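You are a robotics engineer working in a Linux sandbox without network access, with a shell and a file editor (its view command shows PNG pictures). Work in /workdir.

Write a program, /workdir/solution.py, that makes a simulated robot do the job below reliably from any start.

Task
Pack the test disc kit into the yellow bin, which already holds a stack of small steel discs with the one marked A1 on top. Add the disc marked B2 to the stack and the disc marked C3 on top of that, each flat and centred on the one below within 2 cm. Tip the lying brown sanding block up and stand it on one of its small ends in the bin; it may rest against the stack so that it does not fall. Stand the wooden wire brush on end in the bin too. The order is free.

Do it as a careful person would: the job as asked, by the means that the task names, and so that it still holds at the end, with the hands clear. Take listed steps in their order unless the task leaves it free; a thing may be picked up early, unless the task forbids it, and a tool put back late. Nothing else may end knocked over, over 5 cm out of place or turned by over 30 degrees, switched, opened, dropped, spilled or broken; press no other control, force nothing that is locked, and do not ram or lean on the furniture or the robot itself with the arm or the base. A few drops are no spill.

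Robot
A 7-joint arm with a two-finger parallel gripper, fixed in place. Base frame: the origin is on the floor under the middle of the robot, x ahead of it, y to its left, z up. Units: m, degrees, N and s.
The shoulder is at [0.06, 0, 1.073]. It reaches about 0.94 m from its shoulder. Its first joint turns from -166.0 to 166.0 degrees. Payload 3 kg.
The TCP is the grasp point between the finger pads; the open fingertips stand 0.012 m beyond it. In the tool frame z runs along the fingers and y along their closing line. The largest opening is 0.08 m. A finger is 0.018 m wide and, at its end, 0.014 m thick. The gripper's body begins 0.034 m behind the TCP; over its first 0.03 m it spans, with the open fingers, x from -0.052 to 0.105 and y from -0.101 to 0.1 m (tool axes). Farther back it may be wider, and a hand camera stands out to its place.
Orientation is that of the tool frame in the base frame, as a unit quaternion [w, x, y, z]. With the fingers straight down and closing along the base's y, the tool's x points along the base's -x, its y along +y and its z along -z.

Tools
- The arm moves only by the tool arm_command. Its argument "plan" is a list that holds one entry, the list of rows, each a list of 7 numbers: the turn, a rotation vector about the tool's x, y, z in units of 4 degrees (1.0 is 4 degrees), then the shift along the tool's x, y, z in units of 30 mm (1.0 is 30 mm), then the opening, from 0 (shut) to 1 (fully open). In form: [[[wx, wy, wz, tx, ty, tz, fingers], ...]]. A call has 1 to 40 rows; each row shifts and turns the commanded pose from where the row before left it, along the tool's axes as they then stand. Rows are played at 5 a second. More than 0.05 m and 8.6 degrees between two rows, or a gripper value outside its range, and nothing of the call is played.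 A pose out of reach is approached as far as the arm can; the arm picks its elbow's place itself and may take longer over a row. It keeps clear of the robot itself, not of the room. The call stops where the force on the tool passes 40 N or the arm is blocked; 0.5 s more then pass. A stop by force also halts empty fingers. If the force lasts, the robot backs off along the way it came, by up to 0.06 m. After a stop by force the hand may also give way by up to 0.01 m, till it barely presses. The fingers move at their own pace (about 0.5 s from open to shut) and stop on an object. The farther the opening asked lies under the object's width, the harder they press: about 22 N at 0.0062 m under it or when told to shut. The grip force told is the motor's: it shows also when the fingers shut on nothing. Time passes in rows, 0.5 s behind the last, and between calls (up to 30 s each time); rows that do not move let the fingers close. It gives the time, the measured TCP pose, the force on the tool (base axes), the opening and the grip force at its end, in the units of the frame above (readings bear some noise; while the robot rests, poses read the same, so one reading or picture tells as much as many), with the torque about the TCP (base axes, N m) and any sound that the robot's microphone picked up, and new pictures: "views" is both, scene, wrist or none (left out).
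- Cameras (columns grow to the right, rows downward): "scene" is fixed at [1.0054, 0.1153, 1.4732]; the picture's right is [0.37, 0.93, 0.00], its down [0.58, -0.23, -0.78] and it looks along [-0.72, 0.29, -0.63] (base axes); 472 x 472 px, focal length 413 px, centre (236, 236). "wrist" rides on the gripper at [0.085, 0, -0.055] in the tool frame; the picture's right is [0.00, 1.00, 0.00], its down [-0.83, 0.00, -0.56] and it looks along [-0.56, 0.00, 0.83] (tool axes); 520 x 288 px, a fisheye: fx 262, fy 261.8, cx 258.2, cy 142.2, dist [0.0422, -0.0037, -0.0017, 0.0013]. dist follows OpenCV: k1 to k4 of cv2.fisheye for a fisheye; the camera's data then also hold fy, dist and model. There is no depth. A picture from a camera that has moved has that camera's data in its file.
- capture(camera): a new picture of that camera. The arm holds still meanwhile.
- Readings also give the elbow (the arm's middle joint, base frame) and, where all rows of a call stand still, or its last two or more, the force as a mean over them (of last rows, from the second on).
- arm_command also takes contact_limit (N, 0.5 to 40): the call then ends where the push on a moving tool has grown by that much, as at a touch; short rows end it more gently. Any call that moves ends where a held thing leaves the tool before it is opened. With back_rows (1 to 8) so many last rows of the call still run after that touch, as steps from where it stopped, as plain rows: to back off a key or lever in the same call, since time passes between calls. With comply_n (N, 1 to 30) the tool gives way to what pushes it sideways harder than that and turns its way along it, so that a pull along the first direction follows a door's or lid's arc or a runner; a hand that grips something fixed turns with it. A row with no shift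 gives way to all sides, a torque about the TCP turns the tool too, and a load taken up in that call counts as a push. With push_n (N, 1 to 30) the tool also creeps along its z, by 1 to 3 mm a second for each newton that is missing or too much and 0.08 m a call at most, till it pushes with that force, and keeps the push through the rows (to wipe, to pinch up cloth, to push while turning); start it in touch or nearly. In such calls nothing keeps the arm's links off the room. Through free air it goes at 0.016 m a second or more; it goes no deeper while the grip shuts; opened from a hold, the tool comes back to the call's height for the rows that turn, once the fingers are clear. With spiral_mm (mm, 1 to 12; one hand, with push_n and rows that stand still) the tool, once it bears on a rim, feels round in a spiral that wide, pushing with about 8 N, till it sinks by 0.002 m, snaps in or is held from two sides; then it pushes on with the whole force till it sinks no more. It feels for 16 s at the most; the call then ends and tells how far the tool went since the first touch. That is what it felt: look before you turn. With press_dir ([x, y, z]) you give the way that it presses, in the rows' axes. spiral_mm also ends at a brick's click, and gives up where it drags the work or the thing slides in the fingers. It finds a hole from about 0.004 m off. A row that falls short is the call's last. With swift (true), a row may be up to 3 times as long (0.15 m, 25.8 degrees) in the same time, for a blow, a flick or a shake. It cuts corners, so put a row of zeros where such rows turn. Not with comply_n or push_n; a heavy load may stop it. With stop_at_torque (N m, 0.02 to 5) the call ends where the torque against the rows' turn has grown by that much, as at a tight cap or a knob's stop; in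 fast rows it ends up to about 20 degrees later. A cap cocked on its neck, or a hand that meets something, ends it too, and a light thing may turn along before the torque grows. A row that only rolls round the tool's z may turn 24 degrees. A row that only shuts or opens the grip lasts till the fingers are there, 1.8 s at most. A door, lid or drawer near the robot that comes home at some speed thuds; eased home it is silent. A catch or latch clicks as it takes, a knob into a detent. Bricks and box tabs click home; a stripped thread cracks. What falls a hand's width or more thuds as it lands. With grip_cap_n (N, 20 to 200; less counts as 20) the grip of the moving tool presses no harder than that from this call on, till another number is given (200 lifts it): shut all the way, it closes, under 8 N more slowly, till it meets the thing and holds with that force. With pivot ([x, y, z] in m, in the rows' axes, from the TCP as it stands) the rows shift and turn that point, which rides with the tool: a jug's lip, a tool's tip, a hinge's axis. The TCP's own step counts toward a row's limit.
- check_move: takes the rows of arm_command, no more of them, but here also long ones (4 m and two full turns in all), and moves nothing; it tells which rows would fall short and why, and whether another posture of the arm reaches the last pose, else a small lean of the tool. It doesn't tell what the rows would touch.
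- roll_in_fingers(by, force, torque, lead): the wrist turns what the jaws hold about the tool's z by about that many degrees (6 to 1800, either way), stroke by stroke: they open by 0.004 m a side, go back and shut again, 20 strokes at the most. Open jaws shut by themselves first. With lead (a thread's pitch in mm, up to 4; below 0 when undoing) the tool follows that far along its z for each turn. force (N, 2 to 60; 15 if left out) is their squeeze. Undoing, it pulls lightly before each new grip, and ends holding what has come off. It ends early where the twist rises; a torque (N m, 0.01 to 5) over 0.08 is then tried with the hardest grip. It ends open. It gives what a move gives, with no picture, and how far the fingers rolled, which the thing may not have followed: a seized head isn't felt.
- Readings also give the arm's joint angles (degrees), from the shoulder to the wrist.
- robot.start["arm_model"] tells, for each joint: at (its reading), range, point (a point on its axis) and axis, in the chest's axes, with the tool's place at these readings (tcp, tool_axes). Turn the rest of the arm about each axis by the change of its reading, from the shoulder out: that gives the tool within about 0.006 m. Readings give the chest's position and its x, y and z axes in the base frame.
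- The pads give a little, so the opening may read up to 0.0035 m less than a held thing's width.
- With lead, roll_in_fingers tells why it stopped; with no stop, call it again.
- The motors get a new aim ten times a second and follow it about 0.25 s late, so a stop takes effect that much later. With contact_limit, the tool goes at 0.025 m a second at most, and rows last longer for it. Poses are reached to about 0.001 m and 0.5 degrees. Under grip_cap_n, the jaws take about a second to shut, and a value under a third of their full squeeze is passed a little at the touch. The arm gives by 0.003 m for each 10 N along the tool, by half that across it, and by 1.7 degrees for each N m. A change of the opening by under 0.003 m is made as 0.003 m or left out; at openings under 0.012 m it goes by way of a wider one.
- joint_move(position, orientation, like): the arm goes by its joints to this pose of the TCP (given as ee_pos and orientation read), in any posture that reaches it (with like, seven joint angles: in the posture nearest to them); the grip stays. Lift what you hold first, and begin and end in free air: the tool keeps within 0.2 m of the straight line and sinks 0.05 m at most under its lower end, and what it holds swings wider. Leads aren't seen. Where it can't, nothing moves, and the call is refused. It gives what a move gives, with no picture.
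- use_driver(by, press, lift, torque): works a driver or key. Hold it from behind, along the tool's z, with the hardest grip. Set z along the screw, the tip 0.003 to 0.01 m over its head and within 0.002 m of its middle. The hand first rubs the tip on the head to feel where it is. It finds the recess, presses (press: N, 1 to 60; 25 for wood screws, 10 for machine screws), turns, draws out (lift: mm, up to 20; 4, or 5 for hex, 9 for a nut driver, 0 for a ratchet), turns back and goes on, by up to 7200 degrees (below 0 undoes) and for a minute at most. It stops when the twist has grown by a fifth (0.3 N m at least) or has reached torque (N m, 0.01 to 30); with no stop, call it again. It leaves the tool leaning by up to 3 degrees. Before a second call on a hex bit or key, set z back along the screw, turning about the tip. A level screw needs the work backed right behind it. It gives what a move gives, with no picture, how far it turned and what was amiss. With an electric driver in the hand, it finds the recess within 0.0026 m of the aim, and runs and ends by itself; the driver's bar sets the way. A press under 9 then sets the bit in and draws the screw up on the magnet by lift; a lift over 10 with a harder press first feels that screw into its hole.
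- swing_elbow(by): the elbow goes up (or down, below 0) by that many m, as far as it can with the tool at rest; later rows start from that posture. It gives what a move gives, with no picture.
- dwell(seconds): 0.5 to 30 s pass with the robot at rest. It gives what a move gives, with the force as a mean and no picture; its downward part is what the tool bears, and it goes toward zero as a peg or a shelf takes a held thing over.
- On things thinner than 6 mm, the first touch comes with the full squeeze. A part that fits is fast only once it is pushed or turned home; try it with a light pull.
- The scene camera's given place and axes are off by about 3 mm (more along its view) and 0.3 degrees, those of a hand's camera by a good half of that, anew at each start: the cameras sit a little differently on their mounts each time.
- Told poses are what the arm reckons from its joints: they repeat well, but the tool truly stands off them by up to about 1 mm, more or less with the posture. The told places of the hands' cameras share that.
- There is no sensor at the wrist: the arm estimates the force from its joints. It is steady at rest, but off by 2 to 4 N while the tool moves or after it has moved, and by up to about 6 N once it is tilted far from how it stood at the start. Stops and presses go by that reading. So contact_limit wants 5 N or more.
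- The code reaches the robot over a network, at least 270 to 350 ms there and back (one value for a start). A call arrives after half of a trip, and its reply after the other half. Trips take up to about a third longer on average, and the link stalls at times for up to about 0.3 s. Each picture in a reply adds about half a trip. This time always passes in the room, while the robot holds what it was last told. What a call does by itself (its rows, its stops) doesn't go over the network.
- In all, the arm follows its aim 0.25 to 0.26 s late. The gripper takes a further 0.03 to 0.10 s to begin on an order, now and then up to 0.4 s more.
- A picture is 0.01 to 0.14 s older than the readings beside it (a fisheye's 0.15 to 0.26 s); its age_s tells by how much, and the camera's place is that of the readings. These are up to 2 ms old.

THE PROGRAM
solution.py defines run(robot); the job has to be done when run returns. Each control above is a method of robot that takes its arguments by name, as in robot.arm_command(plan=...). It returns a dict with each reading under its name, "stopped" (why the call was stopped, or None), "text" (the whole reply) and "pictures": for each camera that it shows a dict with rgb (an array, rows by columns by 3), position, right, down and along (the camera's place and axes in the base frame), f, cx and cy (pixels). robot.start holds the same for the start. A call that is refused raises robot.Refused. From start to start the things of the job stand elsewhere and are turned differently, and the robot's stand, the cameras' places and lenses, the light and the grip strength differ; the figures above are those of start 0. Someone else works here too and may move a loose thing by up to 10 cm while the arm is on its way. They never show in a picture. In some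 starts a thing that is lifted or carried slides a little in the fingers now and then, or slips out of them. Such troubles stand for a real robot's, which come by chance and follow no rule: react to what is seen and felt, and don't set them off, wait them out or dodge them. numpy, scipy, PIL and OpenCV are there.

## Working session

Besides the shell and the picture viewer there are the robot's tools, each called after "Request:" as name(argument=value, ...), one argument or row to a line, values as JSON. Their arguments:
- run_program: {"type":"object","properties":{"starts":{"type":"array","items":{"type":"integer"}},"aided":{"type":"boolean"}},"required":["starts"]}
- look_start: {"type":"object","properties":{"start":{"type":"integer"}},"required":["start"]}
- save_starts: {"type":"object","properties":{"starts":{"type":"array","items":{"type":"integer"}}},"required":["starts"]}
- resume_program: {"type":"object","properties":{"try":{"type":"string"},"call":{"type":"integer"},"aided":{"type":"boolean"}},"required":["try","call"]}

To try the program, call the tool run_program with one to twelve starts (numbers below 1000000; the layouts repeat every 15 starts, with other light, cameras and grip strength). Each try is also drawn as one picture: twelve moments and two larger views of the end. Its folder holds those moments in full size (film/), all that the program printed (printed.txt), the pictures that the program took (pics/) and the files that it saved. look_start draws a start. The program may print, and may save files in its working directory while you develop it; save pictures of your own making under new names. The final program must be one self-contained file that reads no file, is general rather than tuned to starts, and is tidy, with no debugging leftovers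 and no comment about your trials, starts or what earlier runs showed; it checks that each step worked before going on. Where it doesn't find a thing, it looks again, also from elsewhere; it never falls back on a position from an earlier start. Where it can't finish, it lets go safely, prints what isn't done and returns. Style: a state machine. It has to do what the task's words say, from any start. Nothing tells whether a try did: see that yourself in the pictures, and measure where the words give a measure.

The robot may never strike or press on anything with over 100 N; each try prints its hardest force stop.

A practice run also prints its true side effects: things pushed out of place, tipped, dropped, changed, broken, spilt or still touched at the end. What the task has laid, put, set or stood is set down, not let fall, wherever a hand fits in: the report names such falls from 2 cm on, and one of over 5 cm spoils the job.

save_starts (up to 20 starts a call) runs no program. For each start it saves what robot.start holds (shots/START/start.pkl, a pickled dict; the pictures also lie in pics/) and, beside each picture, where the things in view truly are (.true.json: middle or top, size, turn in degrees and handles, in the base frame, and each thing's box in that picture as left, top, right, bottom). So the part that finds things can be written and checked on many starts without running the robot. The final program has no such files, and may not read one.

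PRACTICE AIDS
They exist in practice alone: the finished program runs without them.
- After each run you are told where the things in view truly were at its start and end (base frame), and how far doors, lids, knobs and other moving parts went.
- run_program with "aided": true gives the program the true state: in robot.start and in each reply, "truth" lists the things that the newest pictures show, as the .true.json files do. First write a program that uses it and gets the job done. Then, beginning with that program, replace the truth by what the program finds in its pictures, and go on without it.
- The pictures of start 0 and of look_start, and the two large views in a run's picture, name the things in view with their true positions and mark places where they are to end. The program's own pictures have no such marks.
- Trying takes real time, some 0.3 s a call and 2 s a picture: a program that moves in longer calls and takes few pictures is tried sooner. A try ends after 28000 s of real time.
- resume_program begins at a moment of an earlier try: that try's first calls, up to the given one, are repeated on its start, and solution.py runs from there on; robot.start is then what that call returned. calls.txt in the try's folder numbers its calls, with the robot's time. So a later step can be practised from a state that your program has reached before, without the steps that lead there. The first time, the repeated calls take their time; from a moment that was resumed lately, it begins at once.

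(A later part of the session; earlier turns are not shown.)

Request:
run_program(
  starts=[2,3,4,5,6,8,9,10,11,12,13,14],
  aided=true,
)

```text
start 2: the program ran to its end; ended at 304 s after 152 calls; force stops 0; side effects: none; picture: runs/020_start2/film.png
truly, at the start (base frame, m): steel test disc middle [0.6, 0.241, 0.81], turned -169.0 degrees; steel test disc middle [0.305, 0.508, 0.874], turned 145.0 degrees; steel test disc middle [0.45, 0.627, 0.81], turned 29.0 degrees; sanding block middle [0.406, 0.27, 0.815], turned 16.0 degrees; parts bin middle [0.248, 0.548, 0.862], turned -125.0 degrees; wire brush middle [0.58, 0.473, 0.82], turned -134.0 degrees; steel test disc middle [0.305, 0.508, 0.854], turned 145.0 degrees; steel test disc middle [0.305, 0.508, 0.834], turned 145.0 degrees; steel test disc middle [0.305, 0.508, 0.814], turned 145.0 degrees
truly, at the end (base frame, m): steel test disc middle [0.307, 0.507, 0.894], turned -94.0 degrees; steel test disc middle [0.305, 0.508, 0.874], turned 145.0 degrees; steel test disc middle [0.307, 0.507, 0.914], turned 29.0 degrees; sanding block middle [0.223, 0.566, 0.859], turned -32.0 degrees; parts bin middle [0.248, 0.548, 0.862], turned -125.0 degrees; wire brush middle [0.359, 0.531, 0.936], turned 137.0 degrees; steel test disc middle [0.305, 0.508, 0.854], turned 145.0 degrees; steel test disc middle [0.305, 0.508, 0.834], turned 145.0 degrees; steel test disc middle [0.305, 0.508, 0.814], turned 145.0 degrees; kitchen scale tare button middle [0.324, 0.671, 0.819], slid to -0.0 (shut 0.0, open 0.002)
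truly, parts that move: kitchen scale tare button slides from 0 (shut) to 2 (open) mm: -0 at the start, -0 to -0 on the way, -0 at the end; mould cleaner bottle trigger turns from 0 (shut) to 20 (open) degrees: -0 at the start, -0 to -0 on the way, -0 at the end
The kit is packed.

start 3: the program ran to its end; ended at 306 s after 151 calls; force stops 0; side effects: none; picture: runs/020_start3/film.png
truly, at the start (base frame, m): steel test disc middle [0.561, 0.408, 0.81], turned -159.0 degrees; steel test disc middle [0.207, 0.51, 0.874], turned -35.0 degrees; steel test disc middle [0.388, 0.578, 0.81], turned -82.0 degrees; sanding block middle [0.527, 0.166, 0.815], turned -8.0 degrees; parts bin middle [0.264, 0.47, 0.862], turned 55.0 degrees; wire brush middle [0.555, 0.527, 0.82], turned -42.0 degrees
truly, at the end (base frame, m): steel test disc middle [0.206, 0.511, 0.894], turned -114.0 degrees; steel test disc middle [0.207, 0.51, 0.874], turned -35.0 degrees; steel test disc middle [0.204, 0.512, 0.914], turned -142.0 degrees; sanding block middle [0.29, 0.452, 0.859], turned -38.0 degrees; parts bin middle [0.264, 0.47, 0.862], turned 55.0 degrees; wire brush middle [0.211, 0.569, 0.936], turned -31.0 degrees; steel test disc middle [0.207, 0.51, 0.854], turned -35.0 degrees; steel test disc middle [0.207, 0.51, 0.834], turned -35.0 degrees; steel test disc middle [0.207, 0.51, 0.814], turned -35.0 degrees; kitchen scale tare button middle [0.254, 0.671, 0.819], slid to -0.0 (shut 0.0, open 0.002); kitchen scale middle [0.275, 0.771, 0.809], turned -45.0 degrees
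truly, parts that move: kitchen scale tare button slides from 0 (shut) to 2 (open) mm: -0 at the start, -0 to -0 on the way, -0 at the end; mould cleaner bottle trigger turns from 0 (shut) to 20 (open) degrees: -0 at the start, -0 to -0 on the way, -0 at the end
The kit is packed.

start 4: the program ran to its end; ended at 308 s after 162 calls; force stops 0; side effects: none; picture: runs/020_start4/film.png
truly, at the start (base frame, m): steel test disc middle [0.424, 0.241, 0.81], turned 3.0 degrees; steel test disc middle [0.184, 0.495, 0.874], turned -45.0 degrees; steel test disc middle [0.323, 0.549, 0.81], turned 83.0 degrees; sanding block middle [0.604, 0.157, 0.815], turned 5.0 degrees; parts bin middle [0.233, 0.445, 0.862], turned 45.0 degrees; wire brush middle [0.555, 0.527, 0.82], turned -42.0 degrees
truly, at the end (base frame, m): steel test disc middle [0.182, 0.496, 0.894], turned -5.0 degrees; steel test disc middle [0.184, 0.495, 0.874], turned -45.0 degrees; steel test disc middle [0.179, 0.499, 0.914], turned -10.0 degrees; sanding block middle [0.256, 0.423, 0.859], turned -48.0 degrees; parts bin middle [0.233, 0.445, 0.862], turned 45.0 degrees; wire brush middle [0.199, 0.553, 0.937], turned -47.0 degrees; steel test disc middle [0.184, 0.495, 0.854], turned -45.0 degrees; steel test disc middle [0.184, 0.495, 0.834], turned -45.0 degrees; steel test disc middle [0.184, 0.495, 0.814], turned -45.0 degrees; kitchen scale tare button middle [0.254, 0.671, 0.819], slid to -0.0 (shut 0.0, open 0.002); kitchen scale middle [0.276, 0.771, 0.809], turned -45.0 degrees
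truly, parts that move: kitchen scale tare button slides from 0 (shut) to 2 (open) mm: -0 at the start, -0 to -0 on the way, -0 at the end; mould cleaner bottle trigger turns from 0 (shut) to 20 (open) degrees: -0 at the start, -0 to -0 on the way, -0 at the end
B2: could not get at it, or it has moved
The kit is packed.

start 5: the program ran to its end; ended at 300 s after 150 calls; force stops 0; side effects: none; picture: runs/020_start5/film.png
truly, at the start (base frame, m): steel test disc middle [0.499, 0.301, 0.81], turned 52.0 degrees; steel test disc middle [0.238, 0.558, 0.874], turned -138.0 degrees; steel test disc middle [0.431, 0.727, 0.81], turned 37.0 degrees; sanding block middle [0.404, 0.182, 0.815], turned 95.0 degrees; parts bin middle [0.185, 0.512, 0.862], turned -48.0 degrees; wire brush middle [0.549, 0.472, 0.82], turned -45.0 degrees; steel test disc middle [0.238, 0.558, 0.854], turned -138.0 degrees; steel test disc middle [0.237, 0.558, 0.834], turned -138.0 degrees; steel test disc middle [0.237, 0.558, 0.814], turned -138.0 degrees
truly, at the end (base frame, m): steel test disc middle [0.24, 0.565, 0.894], turned 70.0 degrees; steel test disc middle [0.238, 0.559, 0.874], turned -138.0 degrees; steel test disc middle [0.24, 0.566, 0.914], turned 82.0 degrees; sanding block middle [0.16, 0.492, 0.859], turned 41.0 degrees; parts bin middle [0.185, 0.512, 0.862], turned -48.0 degrees; wire brush middle [0.293, 0.541, 0.937], turned -132.0 degrees; steel test disc middle [0.238, 0.558, 0.854], turned -138.0 degrees; steel test disc middle [0.237, 0.558, 0.834], turned -138.0 degrees; kitchen scale tare button middle [0.254, 0.671, 0.819], slid to -0.0 (shut 0.0, open 0.002)
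truly, parts that move: kitchen scale tare button slides from 0 (shut) to 2 (open) mm: -0 at the start, -0 to -0 on the way, -0 at the end
The kit is packed.

start 6: the program ran to its end; ended at 332 s after 161 calls; force stops 0; side effects: none; picture: runs/020_start6/film.png
truly, at the start (base frame, m): steel test disc middle [0.485, 0.475, 0.81], turned 143.0 degrees; steel test disc middle [0.209, 0.467, 0.874], turned 112.0 degrees; steel test disc middle [0.361, 0.602, 0.81], turned 18.0 degrees; sanding block middle [0.406, 0.331, 0.815], turned -20.0 degrees; parts bin middle [0.182, 0.532, 0.862], turned -158.0 degrees; wire brush middle [0.617, 0.405, 0.82], turned 47.0 degrees
truly, at the end (base frame, m): steel test disc middle [0.208, 0.467, 0.894], turned 128.0 degrees; steel test disc middle [0.209, 0.467, 0.874], turned 112.0 degrees; steel test disc middle [0.207, 0.468, 0.914], turned -11.0 degrees; sanding block middle [0.17, 0.56, 0.859], turned -72.0 degrees; parts bin middle [0.182, 0.532, 0.862], turned -158.0 degrees; wire brush middle [0.167, 0.417, 0.934], turned 108.0 degrees; steel test disc middle [0.209, 0.467, 0.854], turned 112.0 degrees; steel test disc middle [0.209, 0.467, 0.834], turned 112.0 degrees; steel test disc middle [0.209, 0.467, 0.814], turned 112.0 degrees
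truly, parts that move: kitchen scale tare button slides from 0 (shut) to 2 (open) mm: -0 at the start, -0 to -0 on the way, -0 at the end; mould cleaner bottle trigger turns from 0 (shut) to 20 (open) degrees: -0 at the start, -0 to -0 on the way, -0 at the end
C3: could not get at it, or it has moved
The kit is packed.

start 8: the program ran to its end; ended at 316 s after 150 calls; force stops 0; side effects: none; picture: runs/020_start8/film.png
truly, at the start (base frame, m): steel test disc middle [0.596, 0.475, 0.81], turned 98.0 degrees; steel test disc middle [0.307, 0.575, 0.874], turned 165.0 degrees; steel test disc middle [0.466, 0.7, 0.81], turned 138.0 degrees; sanding block middle [0.455, 0.378, 0.815], turned 163.0 degrees; parts bin middle [0.239, 0.593, 0.862], turned -105.0 degrees; wire brush middle [0.638, 0.586, 0.82], turned 124.0 degrees
truly, at the end (base frame, m): steel test disc middle [0.307, 0.576, 0.894], turned 98.0 degrees; steel test disc middle [0.307, 0.575, 0.874], turned 165.0 degrees; steel test disc middle [0.307, 0.577, 0.914], turned 168.0 degrees; sanding block middle [0.211, 0.601, 0.859], turned 163.0 degrees; parts bin middle [0.239, 0.593, 0.862], turned -105.0 degrees; wire brush middle [0.323, 0.516, 0.936], turned 160.0 degrees; steel test disc middle [0.307, 0.575, 0.854], turned 165.0 degrees; steel test disc middle [0.307, 0.575, 0.834], turned 165.0 degrees; steel test disc middle [0.307, 0.575, 0.814], turned 165.0 degrees; kitchen scale tare button middle [0.324, 0.742, 0.819], slid to -0.0 (shut 0.0, open 0.002)
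truly, parts that move: kitchen scale tare button slides from 0 (shut) to 2 (open) mm: -0 at the start, -0 to -0 on the way, -0 at the end; mould cleaner bottle trigger turns from 0 (shut) to 20 (open) degrees: -0 at the start, -0 to -0 on the way, -0 at the end
The kit is packed.

start 9: the program ran to its end; ended at 307 s after 150 calls; force stops 0; side effects: none; picture: runs/020_start9/film.png
truly, at the start (base frame, m): steel test disc middle [0.571, -0.021, 0.81], turned -84.0 degrees; steel test disc middle [0.538, 0.409, 0.874], turned -130.0 degrees; steel test disc middle [0.709, 0.176, 0.81], turned 92.0 degrees; sanding block middle [0.483, -0.14, 0.815], turned 89.0 degrees; parts bin middle [0.493, 0.356, 0.862], turned -40.0 degrees; wire brush middle [0.758, -0.062, 0.82], turned -79.0 degrees
truly, at the end (base frame, m): steel test disc middle [0.544, 0.413, 0.894], turned -102.0 degrees; steel test disc middle [0.539, 0.409, 0.874], turned -130.0 degrees; steel test disc middle [0.546, 0.414, 0.914], turned 62.0 degrees; sanding block middle [0.473, 0.333, 0.859], turned -120.0 degrees; parts bin middle [0.493, 0.356, 0.862], turned -40.0 degrees; wire brush middle [0.521, 0.464, 0.937], turned -137.0 degrees; steel test disc middle [0.538, 0.409, 0.854], turned -130.0 degrees; steel test disc middle [0.538, 0.409, 0.834], turned -130.0 degrees; steel test disc middle [0.538, 0.409, 0.814], turned -130.0 degrees; kitchen scale tare button middle [0.704, 0.295, 0.819], slid to -0.0 (shut 0.0, open 0.002); kitchen scale middle [0.79, 0.35, 0.809], turned -90.0 degrees
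truly, parts that move: kitchen scale tare button slides from 0 (shut) to 2 (open) mm: -0 at the start, -0 to -0 on the way, -0 at the end
The kit is packed.

start 10: the program ran to its end; ended at 304 s after 152 calls; force stops 0; side effects: none; picture: runs/020_start10/film.png
truly, at the start (base frame, m): steel test disc middle [0.506, 0.327, 0.81], turned -159.0 degrees; steel test disc middle [0.02, 0.717, 0.874], turned -45.0 degrees; steel test disc middle [0.303, 0.484, 0.81], turned 140.0 degrees; sanding block middle [0.44, 0.175, 0.815], turned 124.0 degrees; parts bin middle [0.069, 0.668, 0.862], turned 45.0 degrees; wire brush middle [0.486, 0.714, 0.82], turned -25.0 degrees
truly, at the end (base frame, m): steel test disc middle [0.018, 0.72, 0.894], turned -69.0 degrees; steel test disc middle [0.02, 0.717, 0.874], turned -45.0 degrees; steel test disc middle [0.017, 0.723, 0.914], turned -176.0 degrees; sanding block middle [0.09, 0.646, 0.859], turned -43.0 degrees; parts bin middle [0.069, 0.668, 0.862], turned 45.0 degrees; wire brush middle [-0.037, 0.704, 0.936], turned -48.0 degrees; steel test disc middle [0.02, 0.717, 0.854], turned -45.0 degrees; steel test disc middle [0.02, 0.717, 0.834], turned -45.0 degrees; steel test disc middle [0.02, 0.717, 0.814], turned -45.0 degrees; kitchen scale tare button middle [0.254, 0.742, 0.819], slid to -0.0 (shut 0.0, open 0.002); kitchen scale middle [0.276, 0.841, 0.809], turned -45.0 degrees
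truly, parts that move: kitchen scale tare button slides from 0 (shut) to 2 (open) mm: -0 at the start, -0 to -0 on the way, -0 at the end
The kit is packed.

start 11: the program ran to its end; ended at 302 s after 150 calls; force stops 0; side effects: none; picture: runs/020_start11/film.png
truly, at the start (base frame, m): steel test disc middle [0.504, 0.408, 0.81], turned 24.0 degrees; steel test disc middle [0.204, 0.465, 0.874], turned -80.0 degrees; steel test disc middle [0.408, 0.671, 0.81], turned -154.0 degrees; sanding block middle [0.566, 0.255, 0.815], turned -35.0 degrees; parts bin middle [0.216, 0.396, 0.862], turned 10.0 degrees; wire brush middle [0.543, 0.538, 0.82], turned -40.0 degrees; steel test disc middle [0.204, 0.465, 0.854], turned -80.0 degrees; steel test disc middle [0.204, 0.465, 0.834], turned -80.0 degrees; steel test disc middle [0.204, 0.465, 0.814], turned -80.0 degrees
truly, at the end (base frame, m): steel test disc middle [0.205, 0.468, 0.894], turned 39.0 degrees; steel test disc middle [0.204, 0.465, 0.874], turned -80.0 degrees; steel test disc middle [0.204, 0.469, 0.914], turned 161.0 degrees; sanding block middle [0.221, 0.366, 0.859], turned -71.0 degrees; parts bin middle [0.216, 0.396, 0.862], turned 10.0 degrees; wire brush middle [0.15, 0.486, 0.937], turned -84.0 degrees; steel test disc middle [0.204, 0.465, 0.854], turned -80.0 degrees; steel test disc middle [0.204, 0.465, 0.834], turned -80.0 degrees; steel test disc middle [0.204, 0.465, 0.814], turned -80.0 degrees; kitchen scale tare button middle [0.254, 0.671, 0.819], slid to -0.0 (shut 0.0, open 0.002)
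truly, parts that move: kitchen scale tare button slides from 0 (shut) to 2 (open) mm: -0 at the start, -0 to -0 on the way, -0 at the end; mould cleaner bottle trigger turns from 0 (shut) to 20 (open) degrees: -0 at the start, -0 to -0 on the way, -0 at the end
The kit is packed.

start 12: the program ran to its end; ended at 427 s after 208 calls; force stops 0; side effects: none; picture: runs/020_start12/film.png
truly, at the start (base frame, m): steel test disc middle [0.551, 0.478, 0.81], turned -130.0 degrees; steel test disc middle [0.283, 0.469, 0.874], turned 132.0 degrees; steel test disc middle [0.548, 0.323, 0.81], turned 34.0 degrees; sanding block middle [0.427, 0.378, 0.815], turned -106.0 degrees; parts bin middle [0.237, 0.521, 0.862], turned -138.0 degrees; wire brush middle [0.626, 0.527, 0.82], turned -42.0 degrees
truly, at the end (base frame, m): steel test disc middle [0.283, 0.469, 0.894], turned -40.0 degrees; steel test disc middle [0.283, 0.469, 0.874], turned 132.0 degrees; steel test disc middle [0.281, 0.469, 0.914], turned 124.0 degrees; sanding block middle [0.216, 0.545, 0.859], turned -52.0 degrees; parts bin middle [0.237, 0.521, 0.862], turned -138.0 degrees; wire brush middle [0.266, 0.414, 0.937], turned 135.0 degrees; steel test disc middle [0.283, 0.469, 0.854], turned 132.0 degrees; steel test disc middle [0.283, 0.469, 0.834], turned 132.0 degrees; steel test disc middle [0.283, 0.469, 0.814], turned 132.0 degrees; kitchen scale tare button middle [0.324, 0.671, 0.819], slid to -0.0 (shut 0.0, open 0.002)
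truly, parts that move: kitchen scale tare button slides from 0 (shut) to 2 (open) mm: -0 at the start, -0 to -0 on the way, -0 at the end
C3: the bin is not where it was
C3: the bin is not where it was
The kit is packed.

start 13: the program ran to its end; ended at 388 s after 181 calls; force stops 0; side effects: none; picture: runs/020_start13/film.png
truly, at the start (base frame, m): steel test disc middle [0.614, 0.43, 0.81], turned -111.0 degrees; steel test disc middle [0.198, 0.511, 0.874], turned -21.0 degrees; steel test disc middle [0.42, 0.684, 0.81], turned 121.0 degrees; sanding block middle [0.44, 0.342, 0.815], turned -95.0 degrees; parts bin middle [0.264, 0.486, 0.862], turned 69.0 degrees; wire brush middle [0.626, 0.598, 0.82], turned -42.0 degrees; steel test disc middle [0.198, 0.511, 0.854], turned -21.0 degrees; steel test disc middle [0.198, 0.511, 0.834], turned -21.0 degrees; steel test disc middle [0.198, 0.511, 0.814], turned -21.0 degrees
truly, at the end (base frame, m): steel test disc middle [0.197, 0.512, 0.894], turned -81.0 degrees; steel test disc middle [0.198, 0.511, 0.874], turned -21.0 degrees; steel test disc middle [0.196, 0.513, 0.914], turned -179.0 degrees; sanding block middle [0.292, 0.475, 0.859], turned 154.0 degrees; parts bin middle [0.264, 0.486, 0.862], turned 69.0 degrees; wire brush middle [0.152, 0.475, 0.936], turned -23.0 degrees; steel test disc middle [0.198, 0.511, 0.854], turned -21.0 degrees; steel test disc middle [0.198, 0.511, 0.834], turned -21.0 degrees; steel test disc middle [0.198, 0.511, 0.814], turned -21.0 degrees; kitchen scale tare button middle [0.324, 0.742, 0.819], slid to -0.0 (shut 0.0, open 0.002)
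truly, parts that move: kitchen scale tare button slides from 0 (shut) to 2 (open) mm: -0 at the start, -0 to -0 on the way, -0 at the end
block: drawn into the open
brush: could not get at it, or it has moved
The kit is packed.

start 14: the program ran to its end; ended at 298 s after 150 calls; force stops 0; side effects: none; picture: runs/020_start14/film.png
truly, at the start (base frame, m): steel test disc middle [0.578, 0.421, 0.81], turned 74.0 degrees; steel test disc middle [0.3, 0.367, 0.874], turned 94.0 degrees; steel test disc middle [0.391, 0.658, 0.81], turned 60.0 degrees; sanding block middle [0.509, 0.309, 0.815], turned -148.0 degrees; parts bin middle [0.295, 0.436, 0.862], turned -176.0 degrees; wire brush middle [0.579, 0.537, 0.82], turned -45.0 degrees; steel test disc middle [0.3, 0.367, 0.854], turned 94.0 degrees; steel test disc middle [0.3, 0.367, 0.834], turned 94.0 degrees
truly, at the end (base frame, m): steel test disc middle [0.3, 0.364, 0.894], turned 74.0 degrees; steel test disc middle [0.3, 0.366, 0.874], turned 94.0 degrees; steel test disc middle [0.3, 0.363, 0.914], turned 30.0 degrees; sanding block middle [0.293, 0.469, 0.859], turned 91.0 degrees; parts bin middle [0.295, 0.436, 0.862], turned -176.0 degrees; wire brush middle [0.253, 0.334, 0.937], turned 90.0 degrees; steel test disc middle [0.3, 0.367, 0.854], turned 94.0 degrees; steel test disc middle [0.3, 0.367, 0.834], turned 94.0 degrees; steel test disc middle [0.3, 0.367, 0.814], turned 94.0 degrees; kitchen scale tare button middle [0.289, 0.707, 0.819], slid to -0.0 (shut 0.0, open 0.002)
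truly, parts that move: kitchen scale tare button slides from 0 (shut) to 2 (open) mm: -0 at the start, -0 to -0 on the way, -0 at the end
The kit is packed.
```

```bash
cd /workdir; for d in $(ls -d runs/020*); do echo == $d $(tail -1 $d/trace.txt); grep -E "SURVEY|PLAN|CHECK ->|SOUND|REFUSED|PUT_BACK|Error|GRASP -> CHOOSE|LIFT -> CHOOSE|CARRY -> CH|DOWN -> CA" $d/trace.txt | cut -c1-150; done
```

```text
== runs/020_start10 real 888
3 t=4 None FIND_BIN -> SURVEY  bin0.97 bin0.87
11 t=21 None SURVEY -> CHOOSE mount [ 1.   1.9 -2.7] bin [0.6, -0.4, 0.0] A1 [-0.5, 1.1, 0.0] dis0.77 dis1.00 dis1.00 dis1.00 dis0.97 bin0.92
17 t=33 B2 FIND -> PLAN miss [0.6, 1.9, 0.0] w 0.08 dis1.00 dis1.00
21 t=38 B2 PLAN -> GRASP miss [-0.1, 2.1, 0.0] w 0.08 cost 1.33 crowd 0.02 lean 9 
43 t=81 B2 CHECK -> CHOOSE B2 [1.0, 74.0, 94.0] [0.1, 1.2, 0.0] bin0.95 dis1.00
45 t=84 C3 FIND -> PLAN miss [0.7, 0.6, 0.0] w 0.08 dis1.00
49 t=89 C3 PLAN -> GRASP miss [0.6, 0.7, 0.0] w 0.08 cost 0.71 crowd 0.00 lean 0 
71 t=130 C3 CHECK -> CHOOSE C3 [0.0, 77.0, 114.0] [-0.9, 0.1, -0.0] bin0.97 dis1.00
73 t=134 block FIND -> PLAN miss [-0.1, 1.0, 0.0] w 0.0797 san0.38 san0.46 san1.00
77 t=138 block PLAN -> GRASP miss [-0.1, 0.8, 0.0] w 0.0797 cost 2.13 crowd 0.02 lean 25 
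97 t=187 block FIND -> PLAN miss [-0.2, 0.3, 0.0] w 0.0797 san1.00 san0.65 san0.20
101 t=192 block PLAN -> GRASP miss [0.1, 0.2, 0.0] w 0.0797 cost 0.59 crowd 0.00 lean 0 
123 t=237 block CHECK -> CHOOSE block [-1.0, -30.0, 59.0] [-0.1, -0.5, 0.3] bin0.97 dis1.00 san1.00 san1.00
126 t=241 brush FIND -> PLAN miss [-1.5, 0.9, 0.0] w 0.0797 wir1.00 wir0.63
130 t=246 brush PLAN -> GRASP miss [-1.3, 0.9, 0.0] w 0.0797 cost 1.38 crowd 0.07 lean 15 
152 t=303 brush CHECK -> CHOOSE brush [-51.0, 98.0, 137.0] [1.2, -1.8, 0.8] wir0.80 wir0.80 wir0.80 wir0.79 wir0.80 wir0.82
== runs/020_start11 real 898
3 t=2 None FIND_BIN -> SURVEY  bin0.87 bin0.97
11 t=19 None SURVEY -> CHOOSE mount [-0.9  0.4 -4. ] bin [1.2, -0.0, 0.0] A1 [1.0, 1.0, 0.0] dis1.00 dis1.00 dis1.00 dis1.00 dis1.00 bin0.94
15 t=28 B2 FIND -> PLAN miss [1.7, 1.6, 0.0] w 0.08 dis1.00 dis1.00
19 t=33 B2 PLAN -> GRASP miss [0.1, 1.0, 0.0] w 0.08 cost 0.93 crowd 0.04 lean 0 
41 t=77 B2 CHECK -> CHOOSE B2 [1.0, 73.0, 94.0] [0.9, 0.5, 0.0] bin0.95 dis1.00
43 t=80 C3 FIND -> PLAN miss [-0.0, -0.6, 0.0] w 0.0798 dis1.00
47 t=86 C3 PLAN -> GRASP miss [0.5, -0.6, 0.0] w 0.0798 cost 0.97 crowd 0.14 lean 0 
69 t=131 C3 CHECK -> CHOOSE C3 [0.0, 75.0, 114.0] [0.7, 1.2, -0.0] bin0.94 dis1.00
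71 t=134 block FIND -> PLAN miss [0.0, 1.3, 0.0] w 0.0798 san0.53 san0.47 san1.00
75 t=140 block PLAN -> GRASP miss [-0.2, 0.5, 0.0] w 0.0798 cost 3.47 crowd 1.52 lean 35 
95 t=188 block FIND -> PLAN miss [-0.2, 0.8, 0.0] w 0.0796 san1.00 san0.44 san0.36
99 t=193 block PLAN -> GRASP miss [-0.4, 0.5, 0.0] w 0.0796 cost 0.74 crowd 0.02 lean 0 
121 t=235 block CHECK -> CHOOSE block [-2.0, -30.0, 58.0] [-0.3, 0.2, -0.8] bin0.95 dis1.00 san1.00 san1.00
124 t=240 brush FIND -> PLAN miss [-0.8, 1.5, 0.0] w 0.0796 wir1.00 wir0.60
128 t=245 brush PLAN -> GRASP miss [-0.9, 0.9, 0.0] w 0.0796 cost 1.05 crowd 0.08 lean 0 
150 t=301 brush CHECK -> CHOOSE brush [-50.0, 99.0, 137.0] [1.0, -0.7, 0.1] wir0.83 wir0.83 wir0.81 wir0.82 wir0.82 wir0.83
== runs/020_start12 real 1283
3 t=4 None FIND_BIN -> SURVEY  bin0.96 bin0.87
11 t=21 None SURVEY -> CHOOSE mount [ 0.2 -0.4  0.4] bin [-0.4, 0.6, 0.0] A1 [0.7, -1.7, 0.0] dis0.74 dis1.00 dis0.77 dis0.74 dis1.00 bin0.96
13 t=26 B2 FIND -> PLAN miss [-0.9, -2.5, 0.0] w 0.0801 dis1.00
17 t=31 B2 PLAN -> GRASP miss [-0.4, -1.8, 0.0] w 0.0801 cost 1.16 crowd 0.11 lean 0 
39 t=76 B2 CHECK -> CHOOSE B2 [2.0, 72.0, 94.0] [-0.2, -2.1, -0.0] bin0.91 dis1.00
43 t=82 C3 FIND -> PLAN miss [0.0, -1.0, 0.0] w 0.0801 dis1.00
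47 t=87 C3 PLAN -> GRASP miss [-0.4, -1.3, 0.0] w 0.0801 cost 0.70 crowd 0.01 lean 0 
58 t=113 C3 CARRY -> PUT_BACK miss [1.0, -1.5, -0.4] slid [1.3 0.  0.4] [-0.4 -1.   0. ] w 0.0675 dis1.00 bin0.60
65 t=130 C3 PUT_BACK -> CHECK  
69 t=136 C3 CHECK -> CHOOSE  bin0.90 dis1.00
71 t=138 C3 FIND -> PLAN miss [1.8, -0.8, 0.0] w 0.0801 dis0.99
75 t=143 C3 PLAN -> GRASP miss [0.1, -1.3, 0.0] w 0.0801 cost 0.75 crowd 0.03 lean 0 
86 t=170 C3 CARRY -> PUT_BACK miss [1.7, -1.2, -0.2] slid [ 1.  -0.1  1.2] [-0.2 -1.1  0. ] w 0.0675 dis1.00 bin0.59
93 t=187 C3 PUT_BACK -> CHECK  
97 t=194 C3 CHECK -> CHOOSE  bin0.90 dis1.00
99 t=197 C3 FIND -> PLAN miss [-0.4, -1.4, 0.0] w 0.0801 dis1.00
103 t=202 C3 PLAN -> GRASP miss [-0.5, -1.6, 0.0] w 0.0801 cost 0.91 crowd 0.11 lean 0 
125 t=246 C3 CHECK -> CHOOSE C3 [2.0, 71.0, 114.0] [0.7, -1.8, -0.0] bin0.92 dis1.00
127 t=249 block FIND -> PLAN miss [-0.7, -1.2, 0.0] w 0.0798 san0.37 san0.46 san1.00
131 t=254 block PLAN -> GRASP miss [-0.5, -1.5, 0.0] w 0.0798 cost 2.30 crowd 0.31 lean 45 
153 t=315 block FIND -> PLAN miss [0.2, -0.9, 0.0] w 0.0795 san1.00 san0.53 san0.35
157 t=320 block PLAN -> GRASP miss [0.0, -1.0, 0.0] w 0.0795 cost 0.52 crowd 0.00 lean 0 
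179 t=362 block CHECK -> CHOOSE block [1.0, -31.0, 59.0] [-0.4, -0.9, 0.4] bin0.91 dis1.00 san0.97 san0.97
182 t=367 brush FIND -> PLAN miss [-1.7, -0.2, 0.0] w 0.0798 wir1.00 wir0.59
186 t=372 brush PLAN -> GRASP miss [-1.3, -0.9, 0.0] w 0.0798 cost 1.29 crowd 0.12 lean 0 
208 t=426 brush CHECK -> CHOOSE brush [51.0, 100.0, 137.0] [-2.0, -1.2, -0.3] wir0.76 wir0.76 wir0.77 wir0.76 wir0.44 wir0.77
== runs/020_start13 real 1184
3 t=3 None FIND_BIN -> SURVEY  bin0.87 bin0.97
11 t=21 None SURVEY -> CHOOSE mount [-0.5  0.8 -2.4] bin [-0.4, -0.5, 0.0] A1 [-1.4, -0.2, 0.0] dis1.00 dis0.93 dis1.00 dis0.93 dis1.00 bin0.93
13 t=27 B2 FIND -> PLAN miss [-1.9, 0.4, 0.0] w 0.0799 dis1.00
17 t=32 B2 PLAN -> GRASP miss [-2.0, 0.3, 0.0] w 0.0799 cost 1.05 crowd 0.05 lean 0 
39 t=78 B2 CHECK -> CHOOSE B2 [0.0, 73.0, 94.0] [-1.7, 0.0, -0.0] bin0.96 dis1.00
43 t=84 C3 FIND -> PLAN miss [-1.4, -1.0, 0.0] w 0.0799 dis1.00
47 t=89 C3 PLAN -> GRASP miss [-1.3, -0.7, 0.0] w 0.0799 cost 0.94 crowd 0.05 lean 0 
69 t=133 C3 CHECK -> CHOOSE C3 [1.0, 75.0, 114.0] [-1.7, -0.1, -0.0] bin0.97 dis1.00
71 t=136 block FIND -> PLAN miss [-1.6, 0.3, 0.0] w 0.0799 san0.37 san0.46 san1.00
75 t=141 block PLAN -> DRAG miss [-1.7, 0.4, 0.0] w 0.0799 cost 1.11 crowd 0.02 lean 0 
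88 t=176 block FIND -> PLAN miss [-1.7, -0.4, 0.0] w 0.0799 san0.53 san0.46 san1.00
92 t=182 block PLAN -> GRASP miss [-1.6, -0.4, 0.0] w 0.0799 cost 1.69 crowd 0.00 lean 25 
112 t=235 block FIND -> PLAN miss [-1.3, 0.4, 0.0] w 0.0795 san1.00 san0.64 san0.20
116 t=240 block PLAN -> GRASP miss [-1.5, 0.3, 0.0] w 0.0795 cost 0.52 crowd 0.01 lean 0 
138 t=284 block CHECK -> CHOOSE block [-0.0, -29.0, 59.0] [-1.4, -0.5, 0.0] bin0.95 dis1.00 san1.00 san1.00
141 t=289 brush FIND -> PLAN miss [-2.9, -0.1, 0.0] w 0.0799 wir1.00 wir0.60
145 t=294 brush PLAN -> GRASP miss [-2.9, -0.3, 0.0] w 0.0799 cost 1.33 crowd 0.02 lean 15 
149 t=310 brush GRASP -> CHOOSE miss [8.1, 75.7, 0.0] w 0.0502 wir0.00
154 t=317 brush FIND -> PLAN miss [-2.2, 0.4, 0.0] w 0.0799 wir1.00 wir0.62
158 t=325 brush PLAN -> GRASP miss [-2.1, 0.2, 0.0] w 0.0799 cost 1.15 crowd 0.19 lean 0 
181 t=387 brush CHECK -> CHOOSE brush [-51.0, 99.0, 137.0] [0.5, -1.2, 1.2] wir0.87 wir0.88 wir0.86 wir0.87 wir0.87 wir0.89
== runs/020_start14 real 906
3 t=3 None FIND_BIN -> SURVEY  bin0.97 bin0.86
11 t=19 None SURVEY -> CHOOSE mount [-2.6 -0.3  2. ] bin [-0.0, 2.4, 0.0] A1 [0.3, -0.5, 0.0] dis0.65 dis1.00 dis0.60 dis0.69 dis1.00 bin0.97
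13 t=24 B2 FIND -> PLAN miss [-0.8, -0.8, 0.0] w 0.0802 dis1.00
17 t=29 B2 PLAN -> GRASP miss [-0.5, -0.7, 0.0] w 0.0802 cost 1.37 crowd 0.31 lean 0 
39 t=72 B2 CHECK -> CHOOSE B2 [-0.0, 75.0, 94.0] [0.9, -0.1, -0.0] bin0.93 dis1.00
43 t=77 C3 FIND -> PLAN miss [0.0, 0.4, 0.0] w 0.0798 dis1.00
47 t=82 C3 PLAN -> GRASP miss [0.3, 0.4, 0.0] w 0.0798 cost 0.97 crowd 0.16 lean 0 
69 t=125 C3 CHECK -> CHOOSE C3 [-0.0, 75.0, 114.0] [0.5, 0.7, -0.0] bin0.93 dis1.00
71 t=128 block FIND -> PLAN miss [0.3, -0.4, 0.0] w 0.0802 san0.39 san0.45 san1.00
75 t=134 block PLAN -> GRASP miss [0.3, -0.5, 0.0] w 0.0802 cost 3.90 crowd 1.55 lean 35 
95 t=184 block FIND -> PLAN miss [-0.1, 0.3, 0.0] w 0.0794 san1.00 san0.44 san0.35
99 t=190 block PLAN -> GRASP miss [-0.1, -0.0, 0.0] w 0.0794 cost 0.62 crowd 0.06 lean 0 
121 t=232 block CHECK -> CHOOSE block [0.0, -30.0, 59.0] [-0.5, -0.3, -0.2] bin0.94 dis1.00 san1.00 san1.00
124 t=237 brush FIND -> PLAN miss [-0.3, 0.6, 0.0] w 0.0794 wir1.00 wir0.60
128 t=243 brush PLAN -> GRASP miss [0.2, 0.4, 0.0] w 0.0794 cost 1.89 crowd 0.01 lean 0 
150 t=298 brush CHECK -> CHOOSE brush [49.0, 99.0, 136.0] [0.8, 1.8, -0.5] wir0.85 wir0.85 wir0.84 wir0.85 wir0.85 wir0.86
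== runs/020_start2 real 972
3 t=3 None FIND_BIN -> SURVEY  bin0.87 bin0.97
11 t=21 None SURVEY -> CHOOSE mount [-0.7  1.2 -0.8] bin [-0.2, 1.5, 0.0] A1 [0.9, -0.0, 0.0] dis1.00 dis0.72 dis1.00 dis0.78 dis1.00 bin0.95
13 t=26 B2 FIND -> PLAN miss [1.8, 1.4, 0.0] w 0.0801 dis1.00
17 t=30 B2 PLAN -> GRASP miss [1.2, 1.2, 0.0] w 0.0801 cost 0.95 crowd 0.01 lean 0 
39 t=73 B2 CHECK -> CHOOSE B2 [-0.0, 73.0, 94.0] [0.7, 0.6, -0.0] bin0.96 dis1.00
43 t=80 C3 FIND -> PLAN miss [0.5, 1.2, 0.0] w 0.0797 dis1.00
47 t=86 C3 PLAN -> GRASP miss [0.4, 1.4, 0.0] w 0.0797 cost 1.18 crowd 0.22 lean 9 
69 t=127 C3 CHECK -> CHOOSE C3 [-1.0, 73.0, 114.0] [0.7, 0.9, -0.0] bin0.97 dis1.00
71 t=130 block FIND -> PLAN miss [1.5, 0.2, 0.0] w 0.0801 san0.28 san0.72 san1.00
75 t=135 block PLAN -> GRASP miss [1.2, 0.4, 0.0] w 0.0801 cost 2.22 crowd 0.31 lean 35 
95 t=186 block FIND -> PLAN miss [0.9, 1.4, 0.0] w 0.0797 san1.00 san0.81 san0.21
99 t=191 block PLAN -> GRASP miss [0.8, 1.5, 0.0] w 0.0797 cost 0.55 crowd 0.01 lean 0 
121 t=235 block CHECK -> CHOOSE block [1.0, -30.0, 60.0] [-0.8, -0.1, 0.5] bin0.96 dis1.00 san0.93 san0.93
124 t=240 brush FIND -> PLAN miss [1.3, 1.4, 0.0] w 0.0797 wir1.00 wir0.65
128 t=245 brush PLAN -> GRASP miss [1.3, 1.3, 0.0] w 0.0797 cost 3.69 crowd 2.01 lean 15 
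152 t=304 brush CHECK -> CHOOSE brush [-50.0, 100.0, 137.0] [-0.7, 2.1, 0.9] wir0.86 wir0.87 wir0.85 wir0.86 wir0.86 wir0.87
== runs/020_start3 real 964
3 t=3 None FIND_BIN -> SURVEY  bin0.88 bin0.97
11 t=21 None SURVEY -> CHOOSE mount [-1.1 -1.9 -0.2] bin [1.8, -0.2, 0.0] A1 [0.2, -0.2, 0.0] dis1.00 dis0.62 dis1.00 dis0.63 dis1.00 bin0.95
13 t=26 B2 FIND -> PLAN miss [-0.7, -1.0, 0.0] w 0.0799 dis1.00
17 t=30 B2 PLAN -> GRASP miss [-0.6, -0.9, 0.0] w 0.0799 cost 1.16 crowd 0.22 lean 0 
39 t=76 B2 CHECK -> CHOOSE B2 [-0.0, 72.0, 94.0] [0.4, 0.1, 0.0] bin0.95 dis1.00
43 t=82 C3 FIND -> PLAN miss [1.3, 0.0, 0.0] w 0.0797 dis1.00
47 t=88 C3 PLAN -> GRASP miss [1.2, 0.4, 0.0] w 0.0797 cost 0.91 crowd 0.14 lean 0 
69 t=132 C3 CHECK -> CHOOSE C3 [-1.0, 75.0, 114.0] [0.1, -0.2, -0.0] bin0.95 dis1.00
71 t=136 block FIND -> PLAN miss [1.0, -0.1, 0.0] w 0.0797 san0.35 san0.46 san1.00
75 t=141 block PLAN -> GRASP miss [0.9, -0.2, 0.0] w 0.0797 cost 1.79 crowd 0.00 lean 35 
95 t=193 block FIND -> PLAN miss [-0.2, 0.7, 0.0] w 0.0796 san1.00 san0.64 san0.35
99 t=198 block PLAN -> GRASP miss [-0.2, 0.7, 0.0] w 0.0796 cost 0.54 crowd 0.00 lean 0 
121 t=240 block CHECK -> CHOOSE block [-0.0, -31.0, 59.0] [1.2, -0.3, 0.1] bin0.95 dis1.00 san1.00 san1.00
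124 t=245 brush FIND -> PLAN miss [0.1, 0.1, 0.0] w 0.0796 wir1.00 wir0.61
128 t=250 brush PLAN -> GRASP miss [0.2, -0.1, 0.0] w 0.0796 cost 2.68 crowd 1.60 lean 0 
151 t=306 brush CHECK -> CHOOSE brush [50.0, 98.0, 137.0] [2.6, -2.2, 0.9] wir0.76 wir0.75 wir0.76 wir0.75 wir0.74 wir0.77
== runs/020_start4 real 975
3 t=3 None FIND_BIN -> SURVEY  bin0.98 bin0.88
11 t=20 None SURVEY -> CHOOSE mount [ 0.2  0.1 -1.1] bin [0.4, 1.0, 0.0] A1 [-1.1, 0.6, 0.0] dis0.88 dis0.72 dis1.00 dis0.72 dis1.00 bin0.96
13 t=24 B2 FIND -> PLAN miss [-1.7, 1.5, 0.0] w 0.08 dis1.00
17 t=28 B2 PLAN -> GRASP miss [-1.6, 0.6, 0.0] w 0.08 cost 1.25 crowd 0.01 lean 0 
21 t=40 B2 GRASP -> CHOOSE miss [-89.6, -3.4, 0.0] w 0.08 dis0.02
25 t=44 B2 FIND -> PLAN miss [0.6, 0.9, 0.0] w 0.08 dis1.00
29 t=49 B2 PLAN -> GRASP miss [0.3, 0.7, 0.0] w 0.08 cost 1.37 crowd 0.12 lean 0 
51 t=91 B2 CHECK -> CHOOSE B2 [-1.0, 74.0, 94.0] [-1.3, 0.2, 0.0] bin0.94 dis1.00
55 t=97 C3 FIND -> PLAN miss [0.4, 1.2, 0.0] w 0.0798 dis1.00
59 t=102 C3 PLAN -> GRASP miss [0.3, 1.3, 0.0] w 0.0798 cost 1.73 crowd 0.70 lean 0 
81 t=143 C3 CHECK -> CHOOSE C3 [-1.0, 77.0, 114.0] [-0.8, -0.1, -0.0] bin0.96 dis0.99
83 t=147 block FIND -> PLAN miss [-0.3, 0.5, 0.0] w 0.0796 san0.37 san0.47 san1.00
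87 t=152 block PLAN -> GRASP miss [-0.3, 0.1, 0.0] w 0.0796 cost 2.19 crowd 0.00 lean 25 
107 t=202 block FIND -> PLAN miss [-1.0, 0.2, 0.0] w 0.0796 san1.00 san0.65 san0.21
111 t=206 block PLAN -> GRASP miss [-1.1, 0.3, 0.0] w 0.0796 cost 0.55 crowd 0.00 lean 0 
133 t=246 block CHECK -> CHOOSE block [-0.0, -30.0, 59.0] [-0.8, 0.3, -0.2] bin0.96 dis0.99 san1.00 san1.00
136 t=251 brush FIND -> PLAN miss [-0.9, 0.9, 0.0] w 0.0796 wir1.00 wir0.59
140 t=255 brush PLAN -> GRASP miss [-1.0, 0.8, 0.0] w 0.0796 cost 2.44 crowd 1.41 lean 0 
162 t=307 brush CHECK -> CHOOSE brush [51.0, 99.0, 138.0] [1.0, -1.8, 0.7] wir0.83 wir0.80 wir0.83 wir0.80 wir0.78 wir0.85
== runs/020_start5 real 881
3 t=2 None FIND_BIN -> SURVEY  bin0.86 bin0.97
11 t=21 None SURVEY -> CHOOSE mount [ 0.7 -0.3 -2.3] bin [-0.6, -0.2, 0.0] A1 [-0.7, -0.2, 0.0] dis0.85 dis1.00 dis0.83 dis1.00 dis0.94 bin0.96
13 t=26 B2 FIND -> PLAN miss [-0.2, -0.2, 0.0] w 0.0801 dis1.00
17 t=31 B2 PLAN -> GRASP miss [-0.8, -0.6, 0.0] w 0.0801 cost 0.90 crowd 0.03 lean 0 
39 t=75 B2 CHECK -> CHOOSE B2 [-3.0, 77.0, 94.0] [-0.8, -0.8, -0.0] bin0.96 dis1.00
43 t=82 C3 FIND -> PLAN miss [-1.3, -1.0, 0.0] w 0.0798 dis1.00 dis0.55
47 t=87 C3 PLAN -> GRASP miss [-0.7, -0.3, 0.0] w 0.0798 cost 3.70 crowd 1.99 lean 9 
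69 t=129 C3 CHECK -> CHOOSE C3 [-4.0, 78.0, 114.0] [-0.8, -0.7, -0.0] bin0.96 dis1.00
71 t=132 block FIND -> PLAN miss [-1.2, -1.2, 0.0] w 0.0795 san0.52 san0.46 san1.00
75 t=138 block PLAN -> GRASP miss [-1.3, -1.2, 0.0] w 0.0795 cost 1.40 crowd 0.01 lean 45 
95 t=187 block FIND -> PLAN miss [-1.4, -0.2, 0.0] w 0.0795 san1.00 san0.65 san0.20
99 t=192 block PLAN -> GRASP miss [-1.6, -0.3, 0.0] w 0.0795 cost 0.65 crowd 0.00 lean 0 
121 t=235 block CHECK -> CHOOSE block [-1.0, -32.0, 60.0] [-1.2, -1.9, 0.5] bin0.93 dis1.00 san0.98 san0.98
124 t=240 brush FIND -> PLAN miss [-1.2, -0.7, 0.0] w 0.0795 wir1.00 wir0.60
128 t=245 brush PLAN -> GRASP miss [-1.0, -0.6, 0.0] w 0.0795 cost 0.87 crowd 0.00 lean 0 
150 t=300 brush CHECK -> CHOOSE brush [51.0, 99.0, 136.0] [-2.0, -2.3, -0.6] wir0.85 wir0.84 wir0.86 wir0.86 wir0.85 wir0.88
== runs/020_start6 real 1035
3 t=3 None FIND_BIN -> SURVEY  bin0.97 bin0.88
11 t=21 None SURVEY -> CHOOSE mount [-0.9 -1.4 -0.5] bin [0.8, 1.4, 0.0] A1 [0.3, -0.2, 0.0] dis1.00 dis0.74 dis1.00 dis0.75 dis1.00 bin0.92
13 t=27 B2 FIND -> PLAN miss [2.1, 0.9, 0.0] w 0.0801 dis1.00
17 t=33 B2 PLAN -> GRASP miss [1.9, 0.5, 0.0] w 0.0801 cost 1.00 crowd 0.01 lean 0 
39 t=80 B2 CHECK -> CHOOSE B2 [1.0, 71.0, 94.0] [0.8, -0.1, 0.0] bin0.92 dis1.00
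41 t=82 C3 FIND -> PLAN miss [0.1, 1.0, 0.0] w 0.0798 dis0.99
45 t=88 C3 PLAN -> GRASP miss [0.1, 0.9, 0.0] w 0.0798 cost 0.83 crowd 0.17 lean 0 
49 t=100 C3 GRASP -> CHOOSE miss [-7.9, 88.9, 0.0] w 0.0798 dis0.02
53 t=105 C3 FIND -> PLAN miss [0.7, -0.2, 0.0] w 0.0798 dis1.00
57 t=110 C3 PLAN -> GRASP miss [0.6, 0.3, 0.0] w 0.0798 cost 0.75 crowd 0.10 lean 0 
79 t=152 C3 CHECK -> CHOOSE C3 [2.0, 70.0, 114.0] [0.6, -0.2, 0.0] bin0.94 dis1.00
81 t=155 block FIND -> PLAN miss [0.9, 0.7, 0.0] w 0.0798 san0.37 san0.46 san1.00
85 t=160 block PLAN -> GRASP miss [0.5, 0.5, 0.0] w 0.0798 cost 2.53 crowd 0.74 lean 35 
105 t=214 block FIND -> PLAN miss [0.8, 0.6, 0.0] w 0.0798 san1.00 san0.54 san0.35
109 t=219 block PLAN -> GRASP miss [0.8, 0.7, 0.0] w 0.0798 cost 0.52 crowd 0.01 lean 0 
131 t=262 block CHECK -> CHOOSE block [1.0, -30.0, 59.0] [0.3, 0.6, -0.3] bin0.92 dis1.00 san0.98 san0.98
134 t=268 brush FIND -> PLAN miss [0.4, -0.4, 0.0] w 0.0798 wir1.00 wir0.60
138 t=274 brush PLAN -> GRASP miss [0.3, -0.4, 0.0] w 0.0798 cost 1.99 crowd 0.00 lean 0 
161 t=332 brush CHECK -> CHOOSE brush [57.0, 102.0, 136.0] [1.2, 0.7, 2.5] wir0.78 wir0.78 wir0.77 wir0.78 wir0.78 wir0.78
== runs/020_start8 real 912
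3 t=3 None FIND_BIN -> SURVEY  bin0.87 bin0.96
11 t=24 None SURVEY -> CHOOSE mount [ 1.3  1.2 -2.6] bin [0.4, 0.1, 0.0] A1 [0.8, -0.8, 0.0] dis1.00 dis0.83 dis1.00 dis0.83 dis1.00 bin0.95
15 t=31 B2 FIND -> PLAN miss [0.0, -0.9, 0.0] w 0.0799 dis1.00 dis1.00
19 t=37 B2 PLAN -> GRASP miss [0.0, -0.7, 0.0] w 0.0799 cost 1.37 crowd 0.09 lean 9 
41 t=81 B2 CHECK -> CHOOSE B2 [-1.0, 70.0, 94.0] [0.4, -0.4, -0.0] bin0.95 dis1.00
43 t=84 C3 FIND -> PLAN miss [0.7, -1.1, 0.0] w 0.0799 dis1.00
47 t=90 C3 PLAN -> GRASP miss [0.3, -0.6, 0.0] w 0.0799 cost 1.97 crowd 0.65 lean 18 
69 t=134 C3 CHECK -> CHOOSE C3 [-1.0, 70.0, 114.0] [0.8, -0.7, -0.0] bin0.95 dis1.00
71 t=137 block FIND -> PLAN miss [0.7, -0.7, 0.0] w 0.0795 san0.36 san0.32 san1.00
75 t=143 block PLAN -> GRASP miss [0.6, -0.6, 0.0] w 0.0795 cost 1.57 crowd 0.01 lean 45 
95 t=197 block FIND -> PLAN miss [-0.4, -0.2, 0.0] w 0.0799 san1.00 san0.64 san0.36
99 t=202 block PLAN -> GRASP miss [-0.2, 0.0, 0.0] w 0.0799 cost 0.56 crowd 0.00 lean 0 
121 t=249 block CHECK -> CHOOSE block [-1.0, -29.0, 59.0] [0.7, 0.8, 0.1] bin0.97 dis1.00 san0.97 san0.97
124 t=254 brush FIND -> PLAN miss [0.5, -1.9, 0.0] w 0.0799 wir1.00 wir0.65
128 t=260 brush PLAN -> GRASP miss [0.3, -1.8, 0.0] w 0.0799 cost 1.00 crowd 0.09 lean 15 
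150 t=315 brush CHECK -> CHOOSE brush [54.0, 98.0, 137.0] [-2.6, -0.5, 0.7] wir0.75 wir0.74 wir0.75 wir0.74 wir0.72 wir0.76
== runs/020_start9 real 889
3 t=4 None FIND_BIN -> SURVEY  bin0.88 bin0.97
11 t=19 None SURVEY -> CHOOSE mount [ 0.5 -0.3 -3.3] bin [0.5, -0.9, 0.0] A1 [0.8, 0.1, 0.0] dis0.87 dis1.00 dis0.87 dis1.00 dis0.95 bin0.94
15 t=27 B2 FIND -> PLAN miss [-0.3, -0.8, 0.0] w 0.0799 dis1.00 dis1.00
19 t=32 B2 PLAN -> GRASP miss [-0.1, -0.8, 0.0] w 0.0799 cost 1.00 crowd 0.03 lean 0 
41 t=76 B2 CHECK -> CHOOSE B2 [2.0, 77.0, 94.0] [0.0, -0.0, -0.0] bin0.94 dis0.98
43 t=79 C3 FIND -> PLAN miss [-0.2, -0.3, 0.0] w 0.0799 dis1.00
47 t=85 C3 PLAN -> GRASP miss [0.0, -0.4, 0.0] w 0.0799 cost 0.80 crowd 0.02 lean 0 
69 t=129 C3 CHECK -> CHOOSE C3 [3.0, 79.0, 114.0] [0.2, -0.7, -0.0] bin0.96 dis1.00
71 t=132 block FIND -> PLAN miss [-0.1, -1.1, 0.0] w 0.0796 san0.53 san0.46 san1.00
75 t=138 block PLAN -> GRASP miss [-0.1, -1.3, 0.0] w 0.0796 cost 1.58 crowd 0.00 lean 25 
95 t=190 block FIND -> PLAN miss [0.0, -0.9, 0.0] w 0.0796 san1.00 san0.54 san0.35
99 t=196 block PLAN -> GRASP miss [0.2, -1.0, 0.0] w 0.0796 cost 0.61 crowd 0.00 lean 0 
121 t=238 block CHECK -> CHOOSE block [1.0, -31.0, 59.0] [0.2, -2.0, 0.2] bin0.93 dis1.00 san0.97 san0.97
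124 t=244 brush FIND -> PLAN miss [0.0, -0.0, 0.0] w 0.0796 wir1.00 wir0.58
128 t=249 brush PLAN -> GRASP miss [-0.2, 0.4, 0.0] w 0.0796 cost 0.72 crowd 0.00 lean 0 
150 t=306 brush CHECK -> CHOOSE brush [-49.0, 98.0, 138.0] [-2.0, -2.6, 0.7] wir0.81 wir0.82 wir0.78 wir0.80 wir0.80 wir0.83
```

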